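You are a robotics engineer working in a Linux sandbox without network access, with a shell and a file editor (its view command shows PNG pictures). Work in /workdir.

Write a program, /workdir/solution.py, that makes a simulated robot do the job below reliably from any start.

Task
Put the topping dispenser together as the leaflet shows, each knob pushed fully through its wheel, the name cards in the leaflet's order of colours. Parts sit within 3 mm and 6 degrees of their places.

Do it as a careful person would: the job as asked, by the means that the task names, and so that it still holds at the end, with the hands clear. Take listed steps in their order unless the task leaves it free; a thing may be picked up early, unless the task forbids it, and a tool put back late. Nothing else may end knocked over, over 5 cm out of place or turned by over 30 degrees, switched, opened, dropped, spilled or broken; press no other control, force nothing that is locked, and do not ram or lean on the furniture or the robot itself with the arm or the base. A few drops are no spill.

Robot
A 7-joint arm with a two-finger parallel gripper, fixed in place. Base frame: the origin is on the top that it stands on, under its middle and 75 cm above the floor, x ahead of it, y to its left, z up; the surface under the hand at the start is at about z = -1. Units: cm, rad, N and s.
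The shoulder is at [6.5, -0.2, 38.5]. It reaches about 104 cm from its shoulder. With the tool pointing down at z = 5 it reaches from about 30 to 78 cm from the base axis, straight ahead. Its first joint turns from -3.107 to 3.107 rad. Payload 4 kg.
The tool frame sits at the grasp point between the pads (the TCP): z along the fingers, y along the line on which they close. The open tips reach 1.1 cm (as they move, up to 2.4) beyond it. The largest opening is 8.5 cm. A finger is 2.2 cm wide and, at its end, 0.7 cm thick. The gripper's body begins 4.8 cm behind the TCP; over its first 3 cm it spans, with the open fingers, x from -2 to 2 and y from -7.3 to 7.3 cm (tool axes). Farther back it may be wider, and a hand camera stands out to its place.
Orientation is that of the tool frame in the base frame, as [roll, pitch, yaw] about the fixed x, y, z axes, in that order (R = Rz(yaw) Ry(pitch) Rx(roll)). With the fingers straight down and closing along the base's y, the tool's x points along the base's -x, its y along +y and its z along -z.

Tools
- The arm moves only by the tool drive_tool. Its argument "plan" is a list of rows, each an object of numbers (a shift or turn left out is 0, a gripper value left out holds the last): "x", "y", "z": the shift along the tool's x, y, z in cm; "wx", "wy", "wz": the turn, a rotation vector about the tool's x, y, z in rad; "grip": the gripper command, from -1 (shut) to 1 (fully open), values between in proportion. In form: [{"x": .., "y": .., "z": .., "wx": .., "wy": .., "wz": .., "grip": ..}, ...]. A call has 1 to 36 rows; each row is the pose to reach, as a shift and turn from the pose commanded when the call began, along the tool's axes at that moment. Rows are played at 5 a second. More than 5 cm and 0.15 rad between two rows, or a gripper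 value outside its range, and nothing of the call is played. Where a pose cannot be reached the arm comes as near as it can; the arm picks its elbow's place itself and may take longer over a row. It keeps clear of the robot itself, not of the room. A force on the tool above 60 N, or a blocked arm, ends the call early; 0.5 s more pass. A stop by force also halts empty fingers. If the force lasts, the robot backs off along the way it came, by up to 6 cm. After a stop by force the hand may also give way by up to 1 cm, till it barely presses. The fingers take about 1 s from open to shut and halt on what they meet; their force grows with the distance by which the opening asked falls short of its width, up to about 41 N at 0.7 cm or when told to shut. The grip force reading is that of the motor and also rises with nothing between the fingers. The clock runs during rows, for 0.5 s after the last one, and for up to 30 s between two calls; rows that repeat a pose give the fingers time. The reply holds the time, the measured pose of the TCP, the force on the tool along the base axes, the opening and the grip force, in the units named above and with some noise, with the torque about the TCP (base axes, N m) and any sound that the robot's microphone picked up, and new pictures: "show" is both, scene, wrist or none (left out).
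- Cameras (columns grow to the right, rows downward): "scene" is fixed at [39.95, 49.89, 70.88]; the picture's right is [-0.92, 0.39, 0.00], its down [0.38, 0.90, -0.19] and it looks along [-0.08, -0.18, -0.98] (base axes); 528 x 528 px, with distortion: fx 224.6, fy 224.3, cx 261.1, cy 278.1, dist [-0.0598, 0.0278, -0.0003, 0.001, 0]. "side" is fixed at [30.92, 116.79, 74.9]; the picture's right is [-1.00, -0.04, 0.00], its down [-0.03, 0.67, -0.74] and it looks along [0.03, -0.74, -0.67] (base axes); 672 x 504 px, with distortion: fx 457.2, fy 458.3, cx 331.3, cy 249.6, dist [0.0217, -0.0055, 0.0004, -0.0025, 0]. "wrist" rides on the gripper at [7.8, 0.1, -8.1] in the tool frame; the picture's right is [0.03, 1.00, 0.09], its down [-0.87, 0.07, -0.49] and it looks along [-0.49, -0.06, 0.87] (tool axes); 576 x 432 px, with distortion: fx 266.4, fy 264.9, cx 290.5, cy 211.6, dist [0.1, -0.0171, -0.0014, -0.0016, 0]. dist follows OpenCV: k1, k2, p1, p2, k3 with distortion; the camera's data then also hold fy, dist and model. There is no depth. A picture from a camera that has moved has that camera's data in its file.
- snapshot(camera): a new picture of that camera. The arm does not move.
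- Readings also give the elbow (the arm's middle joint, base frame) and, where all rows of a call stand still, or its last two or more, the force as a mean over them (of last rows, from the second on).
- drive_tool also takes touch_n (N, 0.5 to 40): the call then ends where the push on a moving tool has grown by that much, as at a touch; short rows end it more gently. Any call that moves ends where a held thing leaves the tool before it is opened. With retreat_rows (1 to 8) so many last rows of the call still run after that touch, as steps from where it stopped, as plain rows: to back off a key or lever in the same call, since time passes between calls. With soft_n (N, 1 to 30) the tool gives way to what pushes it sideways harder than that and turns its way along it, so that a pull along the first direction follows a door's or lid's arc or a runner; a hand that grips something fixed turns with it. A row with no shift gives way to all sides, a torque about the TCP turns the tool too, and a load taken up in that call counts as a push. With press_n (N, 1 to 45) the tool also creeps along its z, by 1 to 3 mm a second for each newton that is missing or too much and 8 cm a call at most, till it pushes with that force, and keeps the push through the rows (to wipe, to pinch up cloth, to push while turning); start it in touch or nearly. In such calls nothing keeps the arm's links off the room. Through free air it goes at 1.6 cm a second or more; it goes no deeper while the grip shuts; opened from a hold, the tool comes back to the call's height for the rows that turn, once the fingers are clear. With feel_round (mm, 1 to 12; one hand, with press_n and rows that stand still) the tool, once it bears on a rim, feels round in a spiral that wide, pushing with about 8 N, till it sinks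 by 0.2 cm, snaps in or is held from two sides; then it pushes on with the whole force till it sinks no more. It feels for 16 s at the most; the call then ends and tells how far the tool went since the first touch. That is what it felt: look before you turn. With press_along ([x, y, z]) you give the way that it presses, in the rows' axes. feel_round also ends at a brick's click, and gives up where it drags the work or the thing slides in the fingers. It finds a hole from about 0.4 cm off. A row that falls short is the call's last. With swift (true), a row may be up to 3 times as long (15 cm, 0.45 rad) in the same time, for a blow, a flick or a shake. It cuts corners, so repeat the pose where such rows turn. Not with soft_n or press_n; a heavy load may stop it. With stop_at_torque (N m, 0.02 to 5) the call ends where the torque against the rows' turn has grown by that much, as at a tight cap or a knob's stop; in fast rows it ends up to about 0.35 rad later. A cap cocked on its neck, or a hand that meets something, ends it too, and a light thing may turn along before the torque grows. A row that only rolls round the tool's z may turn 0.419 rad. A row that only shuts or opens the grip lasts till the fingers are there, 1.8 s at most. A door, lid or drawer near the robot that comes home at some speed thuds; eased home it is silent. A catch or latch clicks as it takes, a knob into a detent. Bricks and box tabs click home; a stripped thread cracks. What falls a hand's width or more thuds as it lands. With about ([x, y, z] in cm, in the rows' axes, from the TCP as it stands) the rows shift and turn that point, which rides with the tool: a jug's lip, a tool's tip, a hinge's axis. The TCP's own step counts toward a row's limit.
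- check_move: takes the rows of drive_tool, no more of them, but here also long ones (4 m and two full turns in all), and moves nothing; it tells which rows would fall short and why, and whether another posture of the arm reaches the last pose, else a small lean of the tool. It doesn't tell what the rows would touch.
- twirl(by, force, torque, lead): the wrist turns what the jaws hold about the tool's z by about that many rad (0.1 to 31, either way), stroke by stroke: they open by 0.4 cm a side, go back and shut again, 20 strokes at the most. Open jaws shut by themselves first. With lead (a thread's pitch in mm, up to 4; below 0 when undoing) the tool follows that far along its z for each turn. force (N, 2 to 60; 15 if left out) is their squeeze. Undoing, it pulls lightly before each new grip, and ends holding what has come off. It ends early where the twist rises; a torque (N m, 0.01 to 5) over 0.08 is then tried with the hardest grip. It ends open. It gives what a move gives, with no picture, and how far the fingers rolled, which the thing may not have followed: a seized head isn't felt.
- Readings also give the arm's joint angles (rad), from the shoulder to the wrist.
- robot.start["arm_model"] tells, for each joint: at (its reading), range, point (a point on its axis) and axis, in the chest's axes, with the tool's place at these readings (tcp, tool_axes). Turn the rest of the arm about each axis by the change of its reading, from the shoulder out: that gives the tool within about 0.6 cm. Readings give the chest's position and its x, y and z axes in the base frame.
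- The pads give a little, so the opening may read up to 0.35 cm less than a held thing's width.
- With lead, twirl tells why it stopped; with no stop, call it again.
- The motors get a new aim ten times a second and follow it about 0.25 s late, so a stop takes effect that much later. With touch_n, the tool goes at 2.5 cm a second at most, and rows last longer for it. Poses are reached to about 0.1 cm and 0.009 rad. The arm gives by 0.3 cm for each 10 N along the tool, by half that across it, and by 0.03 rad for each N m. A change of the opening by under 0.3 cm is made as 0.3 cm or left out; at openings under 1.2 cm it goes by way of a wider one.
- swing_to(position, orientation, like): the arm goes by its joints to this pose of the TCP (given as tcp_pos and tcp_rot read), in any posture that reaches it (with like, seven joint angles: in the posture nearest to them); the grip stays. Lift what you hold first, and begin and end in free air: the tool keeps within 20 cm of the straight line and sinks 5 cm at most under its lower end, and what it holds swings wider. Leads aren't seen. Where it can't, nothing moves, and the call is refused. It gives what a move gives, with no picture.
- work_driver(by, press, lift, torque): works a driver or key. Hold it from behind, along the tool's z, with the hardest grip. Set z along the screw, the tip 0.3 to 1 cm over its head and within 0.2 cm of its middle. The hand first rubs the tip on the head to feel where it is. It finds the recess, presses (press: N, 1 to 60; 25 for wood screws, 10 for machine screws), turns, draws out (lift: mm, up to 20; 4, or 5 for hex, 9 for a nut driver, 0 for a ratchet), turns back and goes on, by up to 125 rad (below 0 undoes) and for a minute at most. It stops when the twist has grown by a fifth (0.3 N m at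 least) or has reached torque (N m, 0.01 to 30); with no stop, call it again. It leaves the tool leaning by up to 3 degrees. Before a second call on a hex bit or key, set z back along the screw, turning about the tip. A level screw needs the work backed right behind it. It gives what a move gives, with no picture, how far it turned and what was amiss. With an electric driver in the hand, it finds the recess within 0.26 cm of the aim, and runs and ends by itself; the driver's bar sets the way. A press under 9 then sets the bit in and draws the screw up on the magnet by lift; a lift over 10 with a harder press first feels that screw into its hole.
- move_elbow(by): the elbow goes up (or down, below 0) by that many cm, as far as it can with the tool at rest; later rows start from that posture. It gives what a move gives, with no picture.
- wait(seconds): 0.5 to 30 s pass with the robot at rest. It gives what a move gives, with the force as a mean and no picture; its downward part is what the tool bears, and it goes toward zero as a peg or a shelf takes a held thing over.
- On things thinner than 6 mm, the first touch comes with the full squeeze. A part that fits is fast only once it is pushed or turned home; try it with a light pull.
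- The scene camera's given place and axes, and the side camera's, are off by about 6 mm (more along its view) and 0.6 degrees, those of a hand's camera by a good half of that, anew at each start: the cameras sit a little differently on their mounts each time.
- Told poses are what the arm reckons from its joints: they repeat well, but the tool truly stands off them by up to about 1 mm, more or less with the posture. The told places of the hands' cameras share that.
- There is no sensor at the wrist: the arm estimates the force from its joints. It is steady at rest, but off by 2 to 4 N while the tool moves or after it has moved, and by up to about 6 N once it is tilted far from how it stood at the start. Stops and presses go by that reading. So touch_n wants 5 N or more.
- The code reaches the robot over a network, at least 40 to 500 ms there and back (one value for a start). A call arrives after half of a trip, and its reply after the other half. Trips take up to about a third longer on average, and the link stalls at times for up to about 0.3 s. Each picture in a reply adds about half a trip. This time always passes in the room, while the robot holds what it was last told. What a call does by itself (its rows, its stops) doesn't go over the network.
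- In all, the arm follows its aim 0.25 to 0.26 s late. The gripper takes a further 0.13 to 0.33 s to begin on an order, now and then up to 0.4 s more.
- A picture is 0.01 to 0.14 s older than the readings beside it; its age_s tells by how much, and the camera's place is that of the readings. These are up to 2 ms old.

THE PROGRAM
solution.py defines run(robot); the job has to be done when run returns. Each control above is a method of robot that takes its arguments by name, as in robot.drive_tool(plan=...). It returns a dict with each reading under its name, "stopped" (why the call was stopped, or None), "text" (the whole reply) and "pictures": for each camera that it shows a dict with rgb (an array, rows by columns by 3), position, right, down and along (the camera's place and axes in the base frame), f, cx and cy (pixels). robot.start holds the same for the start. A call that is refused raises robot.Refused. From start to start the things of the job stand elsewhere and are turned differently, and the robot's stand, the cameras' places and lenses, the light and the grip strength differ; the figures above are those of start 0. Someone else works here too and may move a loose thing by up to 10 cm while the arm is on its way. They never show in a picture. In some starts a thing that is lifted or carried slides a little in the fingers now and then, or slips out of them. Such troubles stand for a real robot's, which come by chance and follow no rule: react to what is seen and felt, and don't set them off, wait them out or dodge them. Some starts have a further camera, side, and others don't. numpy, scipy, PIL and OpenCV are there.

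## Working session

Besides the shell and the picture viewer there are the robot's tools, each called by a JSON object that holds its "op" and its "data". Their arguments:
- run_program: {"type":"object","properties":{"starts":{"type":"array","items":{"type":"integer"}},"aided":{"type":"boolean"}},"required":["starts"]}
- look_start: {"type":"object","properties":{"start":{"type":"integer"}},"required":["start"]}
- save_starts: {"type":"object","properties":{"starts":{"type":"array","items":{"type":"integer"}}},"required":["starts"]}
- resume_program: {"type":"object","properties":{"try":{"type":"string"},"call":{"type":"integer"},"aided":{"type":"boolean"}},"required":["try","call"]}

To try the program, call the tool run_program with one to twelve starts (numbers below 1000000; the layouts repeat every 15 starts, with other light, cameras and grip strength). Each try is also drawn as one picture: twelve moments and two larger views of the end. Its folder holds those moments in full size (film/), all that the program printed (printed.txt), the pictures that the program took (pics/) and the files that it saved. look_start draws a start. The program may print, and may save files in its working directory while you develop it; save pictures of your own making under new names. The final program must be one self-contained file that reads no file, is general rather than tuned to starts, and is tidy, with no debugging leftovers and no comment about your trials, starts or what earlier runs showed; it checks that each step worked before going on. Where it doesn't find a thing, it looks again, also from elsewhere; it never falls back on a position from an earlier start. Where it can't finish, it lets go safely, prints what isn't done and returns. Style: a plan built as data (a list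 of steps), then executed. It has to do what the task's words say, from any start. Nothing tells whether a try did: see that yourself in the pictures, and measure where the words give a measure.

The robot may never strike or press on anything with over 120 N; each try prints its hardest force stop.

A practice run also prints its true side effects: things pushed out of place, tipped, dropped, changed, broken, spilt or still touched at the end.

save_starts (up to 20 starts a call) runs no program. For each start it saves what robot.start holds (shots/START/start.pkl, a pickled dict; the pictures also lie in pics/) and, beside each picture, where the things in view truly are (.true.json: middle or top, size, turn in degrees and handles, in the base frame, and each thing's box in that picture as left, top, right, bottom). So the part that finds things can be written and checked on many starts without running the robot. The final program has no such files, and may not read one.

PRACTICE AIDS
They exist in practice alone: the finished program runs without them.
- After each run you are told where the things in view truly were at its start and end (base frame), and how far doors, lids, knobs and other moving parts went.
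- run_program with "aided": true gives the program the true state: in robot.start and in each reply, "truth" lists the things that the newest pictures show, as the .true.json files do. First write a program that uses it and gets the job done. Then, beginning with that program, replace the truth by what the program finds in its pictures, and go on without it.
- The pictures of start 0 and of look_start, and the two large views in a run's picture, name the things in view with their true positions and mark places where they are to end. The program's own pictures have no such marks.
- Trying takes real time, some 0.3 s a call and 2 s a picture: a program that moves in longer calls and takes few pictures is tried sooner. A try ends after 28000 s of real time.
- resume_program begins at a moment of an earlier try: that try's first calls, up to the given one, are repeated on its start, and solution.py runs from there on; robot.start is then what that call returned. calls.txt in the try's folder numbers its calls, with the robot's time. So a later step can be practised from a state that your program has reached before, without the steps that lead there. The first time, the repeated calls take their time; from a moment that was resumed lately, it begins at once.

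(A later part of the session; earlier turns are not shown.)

```bash
cd /workdir; wc -l src/*.py; ls runs | tail -20; cat src/a_base.py src/h_hand.py src/i_survey.py
```

```text
   105 src/a_base.py
   118 src/b_shape.py
   120 src/c_parts.py
   410 src/d_view.py
   162 src/e_arm.py
   155 src/f_kinds.py
   250 src/g_bench.py
   136 src/h_hand.py
   216 src/i_survey.py
   161 src/j_choice.py
   424 src/k_job.py
    78 src/l_run.py
  2335 total
038_start38
038_start40
038_start41
038_start42
039_start38
039_start41
039_start42
039_start43
039_start45
039_start46
039_start47
039_start48
040_start0
040_start1
040_start2
040_start3
040_start4
040_start5
040_start6
040_start7
import contextlib
import copy
import functools
import itertools
import math
from dataclasses import dataclass, field, replace

import cv2
import numpy as np
from scipy import ndimage
from scipy.spatial import ConvexHull
from scipy.spatial.distance import cdist
from scipy.spatial.transform import Rotation

# ----------------------------------------------------------------------------------------------
# Rigid transforms (4 x 4, cm)
# ----------------------------------------------------------------------------------------------

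X, Y, Z = np.eye(3)
DEG = math.pi / 180


def rotation(vector):
    return cv2.Rodrigues(np.array(vector, float))[0]


def rotation_vector(matrix):
    return Rotation.from_matrix(matrix).as_rotvec()


def frame(position=(0, 0, 0), axes=None):
    pose = np.eye(4)
    pose[:3, 3] = position
    if axes is not None:
        pose[:3, :3] = axes
    return pose


def shift(x=0.0, y=0.0, z=0.0):
    return frame((x, y, z))


def turn(axis, angle):
    return frame(axes=rotation(np.asarray(axis) * angle))


def inverse(pose):
    return frame(-pose[:3, :3].T @ pose[:3, 3], pose[:3, :3].T)


def apply(pose, points):
    return np.asarray(points, float) @ pose[:3, :3].T + pose[:3, 3]


def nudged(pose, step):
    """The pose after a small shift and turn along its own axes."""
    return pose @ frame(step[:3], rotation(step[3:]))


def difference(pose, other):
    """The shift and turn, along the axes of pose, that lead to other."""
    between = inverse(pose) @ other
    return np.r_[between[:3, 3], rotation_vector(between[:3, :3])]


def adjoint(pose):
    """Maps a small shift and turn along a pose's own axes to the same motion along its parent's."""
    axes = pose[:3, :3]
    return np.block([[axes, np.cross(pose[:3, 3], axes.T).T], [np.zeros((3, 3)), axes]])


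def apart(pose, other):
    step = difference(pose, other)
    return np.linalg.norm(step[:3]), np.linalg.norm(step[3:])


def moved(pose, offset):
    return frame(pose[:3, 3] + offset, pose[:3, :3])


def heading(pose):
    return math.atan2(pose[1, 0], pose[0, 0])


def wrapped(angle, period=2 * math.pi):
    return (angle + period / 2) % period - period / 2


def tilt(tool):
    """The angle between the fingers and straight down."""
    return math.acos(np.clip(-tool[2, 2], -1, 1))


def turns(axis, count):
    return [turn(axis, 2 * math.pi * k / count) for k in range(count)]


def unit(vector):
    return vector / np.maximum(np.linalg.norm(vector, axis=-1, keepdims=True), 1e-12)


def orthonormal(axes):
    left, _, right = np.linalg.svd(axes)
    return left @ right


# ----------------------------------------------------------------------------------------------
# The hand: where it may go, and what its camera sees
# ----------------------------------------------------------------------------------------------

SIGHT = rotation(-15 * DEG * Y) @ Z  # between the fingertips and the top of the picture, in the tool frame
LEANS = [np.eye(4)] + [turn(rotation(Z * way * DEG) @ X, lean * DEG)
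                       for lean in (15, 30, 45) for way in range(0, 360, 45)]
ATTITUDES = both(turns(Z, 16), [POINTING_DOWN @ lean for lean in LEANS])


def within_reach(pose):
    """The pose, drawn in or pushed out as far as the arm needs."""
    out = pose[:3, 3] - WRIST_TO_TCP * pose[:3, 2] - SHOULDER
    radius = math.hypot(*out[:2])
    least, most = (math.sqrt(max(stretch ** 2 - out[2] ** 2, 16.0 ** 2)) for stretch in (27.0, 72.0))
    return moved(pose, out * (1, 1, 0) * (clamp(radius, least, most) / radius - 1))


class Hand:
    ROOMY = 1.5

    def __init__(self, robot, bench):
        self.arm, self.bench, self.camera = Arm(robot), bench, Camera()
        self.mount = inverse(self.arm.pose) @ told_pose(robot.start["pictures"]["wrist"])
        self.held = None

    def gap(self, pose, room):
        """The room round the hand and what it holds."""
        gap = room.hand_gap(pose, self.arm.opening)
        return gap if self.held is None else room.gap(pose @ self.held.pose, self.held.kind.hull, gap)

    def lowest(self, pose):
        """The height of the lowest point of the hand and what it holds."""
        corners = [hand_shape(round(self.arm.opening, 1)).corners]
        if self.held is not None:
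            corners.append(apply(self.held.pose, self.held.kind.hull.corners))
        return apply(pose, np.vstack(corners))[:, 2].min()

    def open_ways(self, pose, offsets, room):
        """The poses at some offsets that a straight way leads to, the roomy ways first."""
        for need in np.unique(np.minimum(self.gap(pose, room), (self.ROOMY, 0.4)))[::-1] - 0.2:
            for end in (within_reach(moved(pose, offset)) for offset in offsets):
                if strain(joints_for(end)) < math.inf and all(self.gap(between, room) > need
                                                              for between in steps_between(pose, end, 2)):
                    yield end

    def exits(self, pose, height, room, count):
        """Up to count poses at a height that are reached upwards, backwards, or slanting."""
        if pose[2, 3] > height - 1:
            return [pose]
        ways = np.vstack([Z, 0.3 * Z - pose[:3, 2], np.c_[polygon(0.45, 8), np.ones(8)]])
        return list(itertools.islice(self.open_ways(pose, ways / ways[:, 2:] * (height - pose[2, 3]), room), count))

    def crossing(self, start, joints, goal):
        """Poses on the way to a goal. The joints move evenly, but what is held goes in a straight line if it can."""
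        arc = [pose for pose, _ in sweep(start, joints, goal)]
        points = np.linspace(start[:3, 3], goal[:3, 3], len(arc) + 1)[1:]
        line = [within_reach(frame(point, pose[:3, :3])) for point, pose in zip(points, arc)]
        postures = [joints_for(pose) for pose in line]
        smooth = max(map(strain, postures)) < math.inf and np.abs(np.diff([joints, *postures], axis=0)).max() < 1.5
        return (line if self.held and smooth else arc)[:-1] + [goal]

    def corners(self, start, goal, room):
        """The lowest clear way between two poses that leads up, across and down: its first corner and its crossing."""
        now = self.arm.joints
        for height in (0, 8, 13, 18, 24, 30, 36, 44):
            for up, down in itertools.product(*(self.exits(pose, height, room, 1 + 2 * (height > 40)) for pose in (start, goal))):
                across = self.crossing(up, now if up is start else now + wrapped(joints_for(up) - now), down)
                short = len(across) < 3
                need = min([self.ROOMY] + [self.gap(pose, room) for pose in (start, goal) if short]) - 0.2
                if (short or min(map(self.lowest, across)) > self.bench.clutter_height(across) + 0.7) and \
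                        all(self.gap(pose, room) > need for pose in across):
                    return up, across
        return None

    def route(self, goal):
        """The next corner and the crossing of a clear way to a pose. Under an overhang it leads aside first."""
        room = self.bench.room()
        corners = self.corners(self.arm.pose, goal, room)
        if corners:
            return corners
        for aside in self.open_ways(self.arm.pose, np.c_[polygon(4.5, 8), np.zeros(8)], room):
            if self.corners(aside, goal, room):
                return aside, None
        raise Trouble("there is no clear way for the hand")

    def go(self, goal, before_descent=None):
        arm = self.arm
        up, across = self.route(goal)
        while up is not arm.pose and arm.follow([up]):
            up, across = self.route(goal)
        arrived = up is arm.pose and arm.cross(across)
        if arrived and across[-1] is not goal:
            if before_descent:
                before_descent()
            high = [pose for pose in steps_between(across[-1], goal, 1) if self.lowest(pose) > self.bench.table + 13]
            arrived = arm.follow(high[-1:], 3) and arm.follow([goal], 3, 1, touch_n=15)
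        if not arrived:
            raise Trouble(f"the arm didn't get there ({arm.stopped or 'out of reach'})")

    def look(self):
        picture = self.arm.robot.snapshot(camera="wrist")["pictures"]["wrist"]
        riders = [Body(finger_shape(round(self.arm.opening, 1)), told_pose(picture) @ inverse(self.mount))]
        if self.held is not None:
            self.held.on = riders[0]
            riders.append(self.held)
        return View(picture, self.camera, riders)

    def look_at(self, target, distance, dislike):
        """Looks at a point from the free pose that is least disliked."""
        room, now, options = self.bench.room(), self.arm.joints, []
        for attitude in ATTITUDES:
            pose = moved(attitude, target - attitude[:3, :3] @ (self.mount[:3, 3] + distance * SIGHT))
            joints = joints_for(pose)
            if strain(joints) < math.inf:
                options.append((dislike(pose) + 0.3 * strain(joints) + 0.1 * np.abs(joints - now).max(), pose))
        for _, pose in sorted(options, key=lambda option: option[0]):
            if self.gap(pose, room) > self.ROOMY:
                self.go(pose)
                return self.look()
        raise Trouble("the camera can't be brought into place")


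def along(direction):
    """Dislikes poses by how far their line of sight is from a direction."""
    return lambda pose: np.linalg.norm(pose[:3, :3] @ SIGHT - unit(np.array(direction, float)))


def unlike(earlier, direction=(0, 0, 0)):
    """Dislikes poses by how like they are to one of some earlier ones, and by how far they look off a direction."""
    def contrast(pose, other):
        change = pose - other
        return np.linalg.norm(change[2, :3]) + 0.5 * np.linalg.norm(change[:2, 0]) + np.linalg.norm(change[:2, 2])

    return lambda pose: 3 * along(direction)(pose) - min((contrast(pose, other) for other in earlier), default=0)

# ----------------------------------------------------------------------------------------------
# Looking round for the things
# ----------------------------------------------------------------------------------------------

WORK_AREA = (-52, 60), (-42, 24)  # in the stand's frame
ON_TABLE, ON_TRAY = [TRAY, CATCHER, LID, CHUTE, WHEEL, HOPPER], [*CARDS.values(), KNOB]


def fallen(kind):
    """How a thing may lie that has been dropped or moved."""
    return dict(rests=kind.rests, slacks=[(0.05, 0), (0.4, 25 / kind.shape.radius)])


class Survey:
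    def __init__(self, hand):
        self.hand, self.bench, self.views = hand, hand.bench, []
        self.doubts = []  # leads that a close look didn't bear out

    def take_stock(self):
        bench = self.bench
        bench.headroom = 29.0
        self.find_stand()
        self.overlook(33, 42, -Z)
        self.calibrate()
        if not self.insist(lambda: self.search([LEAFLET], lambda _: squares(bench.stand.pose, (-30, 66), (-6, 44), 14))):
            raise Trouble("the leaflet wasn't found")
        bench.headroom = 13.0
        self.circle_stand()
        self.calibrate()
        self.insist(lambda: self.search(ON_TABLE, self.anywhere))
        bench.headroom = 0.0
        for tray in bench.of(TRAY):
            for direction in ((0, 0.6, -1), (0, -0.4, -1)):
                self.glance(tray.middle, 26, along(tray.pose[:3, :3] @ direction))
        for kind in ON_TRAY:
            for region in self.on_tray(kind):
                bench.search(kind, self.views, region, kind.count, 0.66)
        self.map_table()
        self.look_everywhere()

    def map_table(self):
        """Finds where the table is bare, but for the things of the job: there it shows even and in its tint."""
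        bench = self.bench
        points = bench.tiles(*(np.array(WORK_AREA) + (-8, 8)), 2)
        seen, bare = np.zeros((2, len(points)))
        for view in self.views:
            sight, pixels = points - view.pose[:3, 3], view.project(points)
            open_to_view = view.shows(pixels) & (unit(sight)[:, 2] < -0.6)
            for offset in np.c_[polygon(1.2, 4), np.zeros(4)]:
                open_to_view &= view.expect(points + offset, bench.parts + view.riders)[1] == NOTHING
            seen += open_to_view
            bare += open_to_view & (sample(view.table_mask, pixels[None])[0] > 0)
        own = np.min([part.kind.hull.distance(apply(inverse(part.place), points)) for part in bench.parts
                      if part.kind not in (ROBOT, LEAFLET)], 0) < 3
        free = own | (bare > 0.45 * seen)
        bench.spots, bench.foreign = points[free], points[~free]

    def look_again(self, spot):
        """Looks round a spot, and searches for whatever is missing or no longer where it was."""
        def near(kind):
            return self.on_tray(kind) + [squares(frame(spot), 12, 12, 14 if kind.shape.radius > 10 else 6, **fallen(kind))]

        bench, spot = self.bench, np.array([*spot[:2], self.bench.table])
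        self.views, self.doubts = [], []
        bench.headroom = 13.0
        for direction in ((0, 0, -1), (0.5, 0.3, -1), (-0.5, 0.3, -1), (0, -0.5, -1)):
            self.glance(spot, 34, along(bench.stand.pose[:3, :3] @ direction))
        for part in [part for part in bench.parts if part.kind in ON_TABLE + ON_TRAY and part.on is None]:
            others = [other for other in bench.parts if other is not part and other.kind is not TRAY]
            views = [view for view in self.views if view.share_seen(part.corners, others) > 0.9]
            if len(views) > 1 and bench.settle(part, views, 0.02) < bench.SURE:
                bench.parts.remove(part)
        self.check_stand()
        self.track_down(near)
        bench.headroom = 0.0

    def look_everywhere(self):
        """Searches the whole table for what is missing. In the end a doubtful find is better than none."""
        self.bench.headroom = 13.0
        self.insist(lambda: self.track_down(lambda kind: self.on_tray(kind) + [self.anywhere(kind, **fallen(kind))]))
        for merit, part in ranked(self.doubts):
            if merit > 0.5 and self.bench.missing(part.kind) and not self.bench.overlaps(part):
                self.accept(part)
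        self.bench.headroom = 0.0

    def check_stand(self):
        """Follows the stand, with all that is on it, if it has been moved."""
        bench, stand, before, everything = self.bench, self.bench.stand, self.bench.stand.pose, self.bench.parts
        views = [view for view in self.views if view.share_seen(stand.corners) > 0.6]
        if len(views) > 1 and bench.settle(stand, views, 0.01) < bench.SURE:
            bench.parts = [part for part in everything if stand not in (part, part.on)]
            found = bench.search(STAND, views, squares(before, 0, 0, 14, slacks=[(0.01, 0)]))
            stand.pose, bench.parts = found[0].pose if found else before, everything

    def glance(self, target, distance, dislike):
        with contextlib.suppress(Trouble):
            self.views.append(self.hand.look_at(target, distance, dislike))

    def overlook(self, spacing, distance, direction):
        for spot in self.bench.tiles(*WORK_AREA, spacing):
            self.glance(spot, distance, along(self.bench.stand.pose[:3, :3] @ direction))

    def circle_stand(self):
        poses = []
        for bay in (0, 1, 1, 0, -1, -1):
            self.glance(apply(self.bench.stand.pose, (bay * 7, -2, 7)), 24, unlike(poses))
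            poses.append(self.hand.arm.pose)

    def find_stand(self):
        """Sweeps high over the table till the stand shows."""
        bench, side = self.bench, math.copysign(1, self.hand.arm.pose[1, 3])
        region = squares(shift(34), 14, 42, 14, slacks=[(0.8, 0)])
        for bearing in (25, 60, -25, 0, -60, 90, -90):
            facing = frame(SHOULDER * (1, 1, 0)) @ turn(Z, side * bearing * DEG)
            self.hand.go(facing @ shift(46, 0, 40) @ turn(Z, side * 90 * DEG) @ turn(Y, -15 * DEG) @ POINTING_DOWN)
            self.views.append(self.hand.look())
            for stand in bench.search(STAND, self.views[-1:], region):
                self.glance(stand.middle, 42, along(-Z))
                if bench.settle(stand, self.views[-1:], 0.8, STAND.lookalikes) > 0.6:
                    bench.stand = stand
                    return bench.level()
                bench.parts.remove(stand)
        raise Trouble("the stand wasn't found")

    def calibrate(self):
        """Finds the camera's error of mounting and the table's height from all views of the stand."""
        bench = self.bench
        beliefs = [Belief(bench.stand, 1.5, (0.02, 0.02, 3)), Belief(self.hand.camera, (0.3, 0.3, 0.6), 0.4)]
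        for reaches in ((16, 12, 8, 5), (8, 4, 2.5, 2)):
            agreement = fit([(view, bench.stand) for view in self.views], beliefs, bench.parts, reaches)
        if agreement < bench.SURE:
            raise Trouble("the stand can't be made out")
        bench.level()

    def anywhere(self, kind, **how):
        return squares(self.bench.stand.pose, *WORK_AREA, 14 if kind.shape.radius > 10 else 7, **how)

    def on_tray(self, kind):
        y, z, slide = (-7, 2.25, 4.5) if kind is KNOB else (0, 0.45, 0.8)
        return [Region(apply(tray.pose, [(x, y, 0) for x in (-7.6, 0, 7.6)]), slide, [shift(z=z)], [tray])
                for tray in self.bench.of(TRAY) if kind in ON_TRAY]

    def insist(self, search):
        """Takes more views from elsewhere till a search succeeds. False if it doesn't."""
        for direction in ((0.3, 0.4, -1), (-0.3, -0.3, -1)):
            if search():
                return True
            self.overlook(25, 36, direction)
        return search()

    def search(self, kinds, where):
        """Searches the views for things that lie as they usually do. True if none is missing then."""
        for kind in kinds:
            self.bench.search(kind, self.views, where(kind), self.bench.missing(kind))
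        return not any(map(self.bench.missing, kinds))

    def track_down(self, where):
        """Follows up the likeliest places of the missing things. True if none is missing then."""
        bench = self.bench
        for kind in filter(bench.missing, ON_TABLE + ON_TRAY):
            enough = len(self.doubts) + 3
            for merit, part in bench.leads(kind, self.views, where(kind)):
                if not bench.missing(kind) or merit < 0.4 or len(self.doubts) == enough:
                    break
                if not bench.overlaps(part) and all(math.dist(part.middle, doubt.middle) > 3
                                                    for _, doubt in self.doubts if doubt.kind is kind):
                    self.follow_up(merit, part)
        return not any(map(bench.missing, ON_TABLE + ON_TRAY))

    def follow_up(self, merit, part):
        """Takes a lead as found, after a close look from three sides unless it is beyond doubt."""
        kind, known = part.kind, len(self.views)
        if merit < 0.85:
            for direction in np.c_[polygon(0.65, 3), -np.ones(3)]:
                self.glance(part.middle, 17 + kind.shape.radius, along(direction))
            regions = [region for region in self.on_tray(kind) if cdist([part.middle], region.spots).min() < 6]
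            regions.append(Region(part.middle[None], 4, **fallen(kind)))
            merit, part = (self.bench.leads(kind, self.views[known:], regions) or [(0, part)])[0]
        if merit > 0.62:
            self.accept(part)
        else:
            self.doubts.append((merit, part))

    def accept(self, part):
        """Takes note of a part that was found. A card that lies flat is turned so that its light name is up."""
        def lightness(pose):
            face = 0.2 * np.sign(pose[2, 1]) * Y
            return sum(sample(view.rgb, view.project(apply(pose, CARD_NAME + face))).mean() for view in views)

        self.bench.parts.append(part)
        if part.kind in CARDS.values():
            views = self.bench.best_views(self.views, part.middle, 3, 3)
            part.pose = max(part.pose, part.pose @ shift(z=3.4) @ turn(Y, math.pi),
                            key=lightness if abs(part.pose[2, 2]) < 0.94 else lambda pose: pose[2, 2])

    def read_colours(self):
        """The cards' colours in the leaflet's picture from above, from left to right."""
        def colour_at(x, y, half_width):
            patch = np.stack([*np.meshgrid(np.linspace(-half_width, half_width, 25) + x, np.linspace(-0.15, 0.15, 5) + y),
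                              np.zeros((5, 25))], -1)
            return np.median(sample(view.rgb, view.project(apply(leaflet.pose @ LEAFLET_PAGE, patch))).mean(0), 0) + 1

        leaflet, = self.bench.of(LEAFLET)
        for direction, distance in (((0, 0.6, -1), 22), ((0.3, 0.4, -1), 19), ((-0.3, 0.9, -1), 25), ((0, 0.2, -1), 30)):
            self.glance(apply(leaflet.pose @ LEAFLET_PAGE, LEAFLET_STRIPS[1]), distance,
                        along(leaflet.pose[:3, :3] @ direction))
            view = self.views[-1]
            self.bench.settle(leaflet, [view] + self.bench.best_views(self.views[:-1], leaflet.middle, 15, 2))
            grey = np.median([colour_at(x, y, 0.6) for x, y, _ in np.array(LEAFLET_STRIPS[:2]) + 2.8 * X], 0)
            hues = [hue(np.log(colour_at(x, y, 1.2) / grey)) for x, y, _ in LEAFLET_STRIPS]
            for order in itertools.permutations(CARD_COLOURS):
                if all(seen @ unit(hue(np.log(CARD_COLOURS[name]))) > max(0.75 * np.linalg.norm(seen), 0.04)
                       for seen, name in zip(hues, order)):
                    return order
        raise Trouble("the leaflet's order of colours can't be read")
```

```bash
cd /workdir; cat src/f_kinds.py src/l_run.py
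```

```text
# ----------------------------------------------------------------------------------------------
# How each kind of thing lies, is taken and goes in
# ----------------------------------------------------------------------------------------------

@dataclass(eq=False)
class Grasp:
    pose: np.ndarray  # of the tool, in the thing's frame
    width: float  # on which the fingers close
    opening: float  # with which they come
    cost: float  # 0.5 or more for a grasp that serves only to lay the thing down another way


def pinches(contact, across, width, opening, depth, leans, copies=(np.eye(4),), cost=0.0):
    """Grasps that close along across on a contact, which then lies depth behind the fingertips.

    The fingers point down, leaned about the line on which they close by each of the leans (degrees).
    """
    grasps = []
    for lean, side, copy in itertools.product(leans, (1, -1), copies):
        along = rotation(across * lean * DEG) @ -Z
        pose = frame(contact - (tip_reach(width) - depth) * along, np.c_[np.cross(side * across, along), side * across, along])
        grasps.append(Grasp(copy @ pose, width, opening, cost))
    return grasps


def pokes(contact, leans):
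    """Tool poses at which the edge of the shut fingertips, leading along y, touches a contact."""
    edge = np.array([1.1, 0, tip_reach(0) - 0.45])
    return [frame(contact) @ turn(X, lean * DEG) @ turn(Z, math.pi / 2) @ POINTING_DOWN @ frame(-edge) @ side
            for lean in leans for side in turns(Z, 2)]


def lying(shape, *attitudes):
    """Each attitude, raised so that the shape rests on z = 0."""
    return [moved(attitude, -Z * apply(attitude, shape.corners)[:, 2].min()) for attitude in attitudes]


def both(first, second):
    return [a @ b for a in first for b in second]


@dataclass(eq=False)
class Kind:
    name: str
    shape: Shape
    hull: Shape  # what others keep clear of
    yaws: range  # degrees at which a search tries it
    rests: list = field(default_factory=lambda: [np.eye(4)])  # how it can lie on the table; the usual way first
    sign: Shape = None  # what a search looks for, if not all of it
    lookalikes: list = field(default_factory=lambda: [np.eye(4)])  # turns that a search doesn't tell apart
    twins: list = field(default_factory=lambda: [np.eye(4)])  # turns that leave it as it is
    glances: int = 2  # in how many views a search tries each spot
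    wobble: float = 0.3  # degrees by which it may lie off level
    margin: float = 0.4
    grasps: list = ()
    squeeze: float = 1.0  # cm by which the opening asked falls short of its width
    count: int = 3
    host: "Kind" = None
    seat: tuple = (0, 0, 0)  # its place in the host's frame
    way_in: tuple = (0, 0, 0)  # from where it is let go to where it is just free of the host
    short: tuple = (0, 0, 0)  # from its place to where it is let go; the rest is a push
    play: float = 0.1  # its room to each side as it goes in
    standoff: float = 0.5  # the least distance from the host at which it doesn't hide it
    twist: float = 0.0  # by how much it is turned to and fro about its y axis as it goes in
    pushes: list = ()  # tool poses at which the shut fingers touch it for that push
    slack: float = math.inf  # how far it may slide out of the fingers and still be put in

    @property
    def outward(self):
        """The axis of its seat along which it comes out."""
        return unit(np.array(self.way_in, float)).round()


def nearest_twin(kind, pose, goal):
    return min(kind.twins, key=lambda twin: apart(pose @ twin, goal)[1])


def make_kinds():
    quarter, half = math.pi / 2, math.pi
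    every_lean, upright = range(-180, 180, 15), np.eye(4)
    stand = Kind("stand", stand_shape(), Shape([box(17, 4.6, (0, STAND_TOP)), box(17, (-7.2, 0), (6.2, RAIL_TOP)),
                                                box(17, (-7.2, 0), (0, 0.4))]), range(0, 360, 8),
                 lookalikes=[shift(k * PITCH) for k in (0, -1, 1)], margin=0.15, count=1)
    tray = Kind("tray", tray_shape(), tray_shape(), range(0, 360, 10), margin=0.0,
                lookalikes=[upright, shift(y=-11.2) @ turn(Z, half)], count=1)
    leaflet = Kind("leaflet", leaflet_shape(), Shape([prism([(0, 0), (15, 26.3), (20, 26.3), (20, 0)], 0, 20.7)], 2),
                   range(0, 360, 8), sign=leaflet_shape((0, 20.7), (0, 9.5)), glances=3, margin=1.0, count=1)

    catcher = Kind("crumb catcher", catcher_shape(), Shape([box(14.85, 5.6, (0, 1.6))]), range(0, 180, 6),
                   twins=turns(Z, 2), grasps=pinches(-5.45 * Y + 1.15 * Z, Y, 0.3, 2.4, 0.6, [0, -20, 20], turns(Z, 2)),
                   count=1, host=stand, seat=(0, -2.55, STAND_FLOOR), short=(0, -4.5, 0.2), way_in=(0, -5.7, 1.3),
                   pushes=pokes((0, -5.6, 0.7), [10, 17]), slack=0.5)

    shape = chute_shape()
    walls = mirrored([box((2.5, 2.8), 2.8, (SPIGOT, CHUTE_TOP))], X) + mirrored([box(2.5, (2, 2.8), (SPIGOT, 6.3)),
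                                                                               box(2.5, (2.5, 2.8), (6.3, CHUTE_TOP))], Y)
    chute = Kind("chute", shape, Shape(walls + [box(2.1, 1.6, (0, SPIGOT))]), range(0, 360, 15),
                 lying(shape, upright, turn(X, quarter), turn(X, half)), lookalikes=turns(Z, 4)[:2], twins=turns(Z, 2),
                 grasps=pinches(4.5 * Z, X, 5.6, 7.2, 1.2, every_lean, turns(Z, 4)[:2]),
                 host=stand, seat=(0, 0, STAND_TOP - SPIGOT), way_in=(0, 0, SPIGOT))

    shape = wheel_shape()
    wheel = Kind("wheel", shape, Shape([prism(polygon(2.3, 6), 1, 1.85), box(0.8, 2.4, 0.8)]), range(0, 180, 20),
                 lying(shape, upright, turn(X, quarter)), lookalikes=turns(Z, 12)[:6],
                 twins=both(turns(Z, 2), turns(Y, 6)),
                 grasps=pinches(1.95 * Z, X, 2.45, 4.0, 0.9, (-10, 0, 10), turns(Y, 6))
                 + pinches(1.95 * Z, X, 2.45, 4.0, 0.75, (-30, -20, 20, 30), turns(Y, 6))
                 + pinches(0 * Z, Y, 4.8, 6.4, 0.9, every_lean, cost=0.5)
                 + pinches(0 * Z, X, 4.6, 6.2, 0.9, every_lean, turns(Y, 3), cost=1.0),
                 host=chute, seat=(0, 0, AXLE_HEIGHT), way_in=(0, 0, 3.6))

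    shape = knob_shape()
    knob = Kind("knob", shape, Shape([prism(polygon(1.7, 8), 1, (-4.35, -2.4)), box(0.5, (-2.4, KNOB_TIP), 0.5)]),
                range(0, 360, 12), lying(shape, turn(X, -11 * DEG), upright, turn(X, quarter)), twins=turns(Y, 6),
                lookalikes=[shift(y=KNOB_HEAD) @ turn(Z, k * 14 * DEG) @ shift(y=-KNOB_HEAD) for k in range(-3, 4)],
                wobble=2.5, margin=0.2,
                grasps=pinches(KNOB_HEAD * Y + 1.3 * Z, Y, 1.95, 3.1, 0.5, [0], turns(Y, 36))
                + pinches(KNOB_HEAD * Y, X, 3.3, 4.9, 0.5, range(-45, 46, 15), turns(Y, 12), cost=1.0),
                host=chute, seat=(0, -2.8 - KNOB_SHOULDER, AXLE_HEIGHT), way_in=(0, -5.7, 0), twist=22 * DEG,
                slack=0.17)

    shape = hopper_shape()
    hopper = Kind("hopper", shape, Shape([box(3.25, 3.25, (0, 2)), box(4.3, 4.3, (2, HOPPER_TOP))]), range(0, 360, 15),
                  lying(shape, upright, turn(X, quarter), turn(X, half)), twins=turns(Z, 4), glances=3, margin=0.3,
                  grasps=pinches(-4.15 * Y + 10 * Z, Y, 0.3, 2.6, 1.5, range(-50, 51, 10), turns(Z, 4))
                  + pinches(0.5 * Z, X, 6.5, 8.0, 0.4, range(135, 226, 15), turns(Z, 4)[:2], cost=1.0),
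                  host=chute, seat=(0, 0, CHUTE_TOP - COLLAR_DEPTH), way_in=(0, 0, COLLAR_DEPTH), standoff=3.0)

    shape = lid_shape()
    lid = Kind("lid", shape, Shape([box(4.4, 4.4, (0, 1.3)), box(1.2, 1.2, (1.3, 3.3))]), range(0, 360, 15),
               lying(shape, upright, turn(X, half - 24 * DEG)), twins=turns(Z, 4),
               grasps=pinches(2.7 * Z, X, 2.4, 4.4, 0.85, range(-56, 57, 8), turns(Z, 36)[:18]),
               host=hopper, seat=(0, 0, HOPPER_TOP - LIP), way_in=(0, 0, LIP))

    cards, hull = {}, Shape([box(2.8, 0.2, (0, 1.5)), box(2.1, 0.2, (0, 3.4))], 0.2)
    for colour, rgb in CARD_COLOURS.items():
        shape = card_shape(rgb)
        cards[colour] = Kind(colour + " card", shape, hull, range(0, 360, 12),
                             lying(shape, turn(X, quarter), upright), twins=turns(Z, 2), margin=0.1,
                             grasps=pinches(2.75 * Z, X, 5.6, 6.4, 0.7, range(-60, 61, 5))
                             + pinches(1.2 * Z, X, 5.6, 6.6, -0.53, (-45, 45), cost=0.4)
                             + pinches(1.7 * Z, X, 5.6, 6.6, 0.08, (-90, 90), cost=0.5), squeeze=0.3, count=1,
                             host=stand, seat=(0, SLOT_Y, RAIL_TOP - 1.2), way_in=(0, 0, 1.2), play=0.07)
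    return stand, tray, leaflet, catcher, chute, wheel, knob, hopper, lid, cards


STAND, TRAY, LEAFLET, CATCHER, CHUTE, WHEEL, KNOB, HOPPER, LID, CARDS = make_kinds()
STACK, BAYS = (CHUTE, WHEEL, KNOB, HOPPER, LID), (-1, 0, 1)
BEFORE_STAND = Shape([box(17, (-14, -7), (0, 1))])
DOORSTEP = Kind("room to work in", BEFORE_STAND, BEFORE_STAND, range(0))
ROBOT_PIECES = [prism(polygon(11, 12), 2, (-2, 7)), box((-10, 12.5), (-12.5, 21.7), (7, 11)),
                prism(polygon(5.2, 8) + SHOULDER[:2], 2, (11, 33)), prism(polygon(3.5, 8) + (-4.5, 17.2), 2, (11, 90))]
ROBOT = Kind("robot", Shape([Piece(piece.corners, finish=VAGUE) for piece in ROBOT_PIECES]), Shape(ROBOT_PIECES, 2),
             range(0), margin=0.8)

# ----------------------------------------------------------------------------------------------
# The job
# ----------------------------------------------------------------------------------------------

TRIES = 12


def make_plan(colours):
    """The leaflet's steps in its order; then the outer parts once more, to see that they still sit."""
    chutes, wheels, knobs, hoppers, lids = ([Step(kind, bay, STACK[:k]) for bay in BAYS] for k, kind in enumerate(STACK))
    catcher, cards = Step(CATCHER, 0), [Step(CARDS[colour], bay) for bay, colour in zip(BAYS, colours)]
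    return [catcher, Step(LID), *chutes, *wheels, *knobs, Step(HOPPER), *hoppers, *lids, *cards, catcher, *lids]


class Job:
    def __init__(self, robot):
        self.bench = Bench()
        self.hand = Hand(robot, self.bench)
        self.survey, self.fitter = Survey(self.hand), Fitter(self.hand)

    def carry_out(self, step):
        """Works at a step till it is seen to be done. Returns None, or why it isn't."""
        if not all(self.bench.fitted(kind, step.bay) for kind in step.needs):
            return "an earlier part is missing"
        troubles = ["it doesn't sit in its place"]
        for _ in range(TRIES):
            try:
                self.empty_hand()
                if self.fitter.advance(step):
                    return None
            except Trouble as trouble:
                troubles.append(str(trouble))
                self.recover(step, self.hand.arm.pose[:3, 3] if trouble.spot is None else trouble.spot)
                if troubles.count(str(trouble)) > (1 if self.bench.missing(step.kind) else 3):
                    break
        return troubles[-1]

    def empty_hand(self):
        if self.hand.arm.holding:
            self.fitter.put_aside()
        elif self.hand.held:
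            self.hand.arm.set_opening(self.hand.arm.opening + 1.2)
        self.hand.held = None

    def recover(self, step, spot):
        """Frees the hand and sees how things stand where the trouble was."""
        bench = self.bench
        for _ in range(2):
            with contextlib.suppress(Trouble):
                self.empty_hand()
                if bench.missing(step.kind) and step.bay in BAYS and not bench.fitted(step.kind, step.bay) \
                        and math.dist(spot[:2], bench.seat(step.kind, step.bay)[:2, 3]) < 20:
                    self.fitter.look_into(step)
                self.survey.look_again(spot)
                return self.survey.look_everywhere()

    def finish(self):
        """Leaves the hand empty and high above everything."""
        with contextlib.suppress(Trouble):
            self.empty_hand()
            pose = self.hand.arm.pose
            self.hand.go(within_reach(moved(pose, Z * max(36 - pose[2, 3], 0))))


def run(robot):
    job = Job(robot)
    try:
        job.survey.take_stock()
        plan = make_plan(job.survey.read_colours())
    except Trouble as trouble:
        plan = []
        print(f"Nothing is done: {trouble}.")
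    reasons = {step: job.carry_out(step) for step in plan}
    job.finish()
    for step, reason in reasons.items():
        if reason:
            print(f"Not done: {step}: {reason}.")
```

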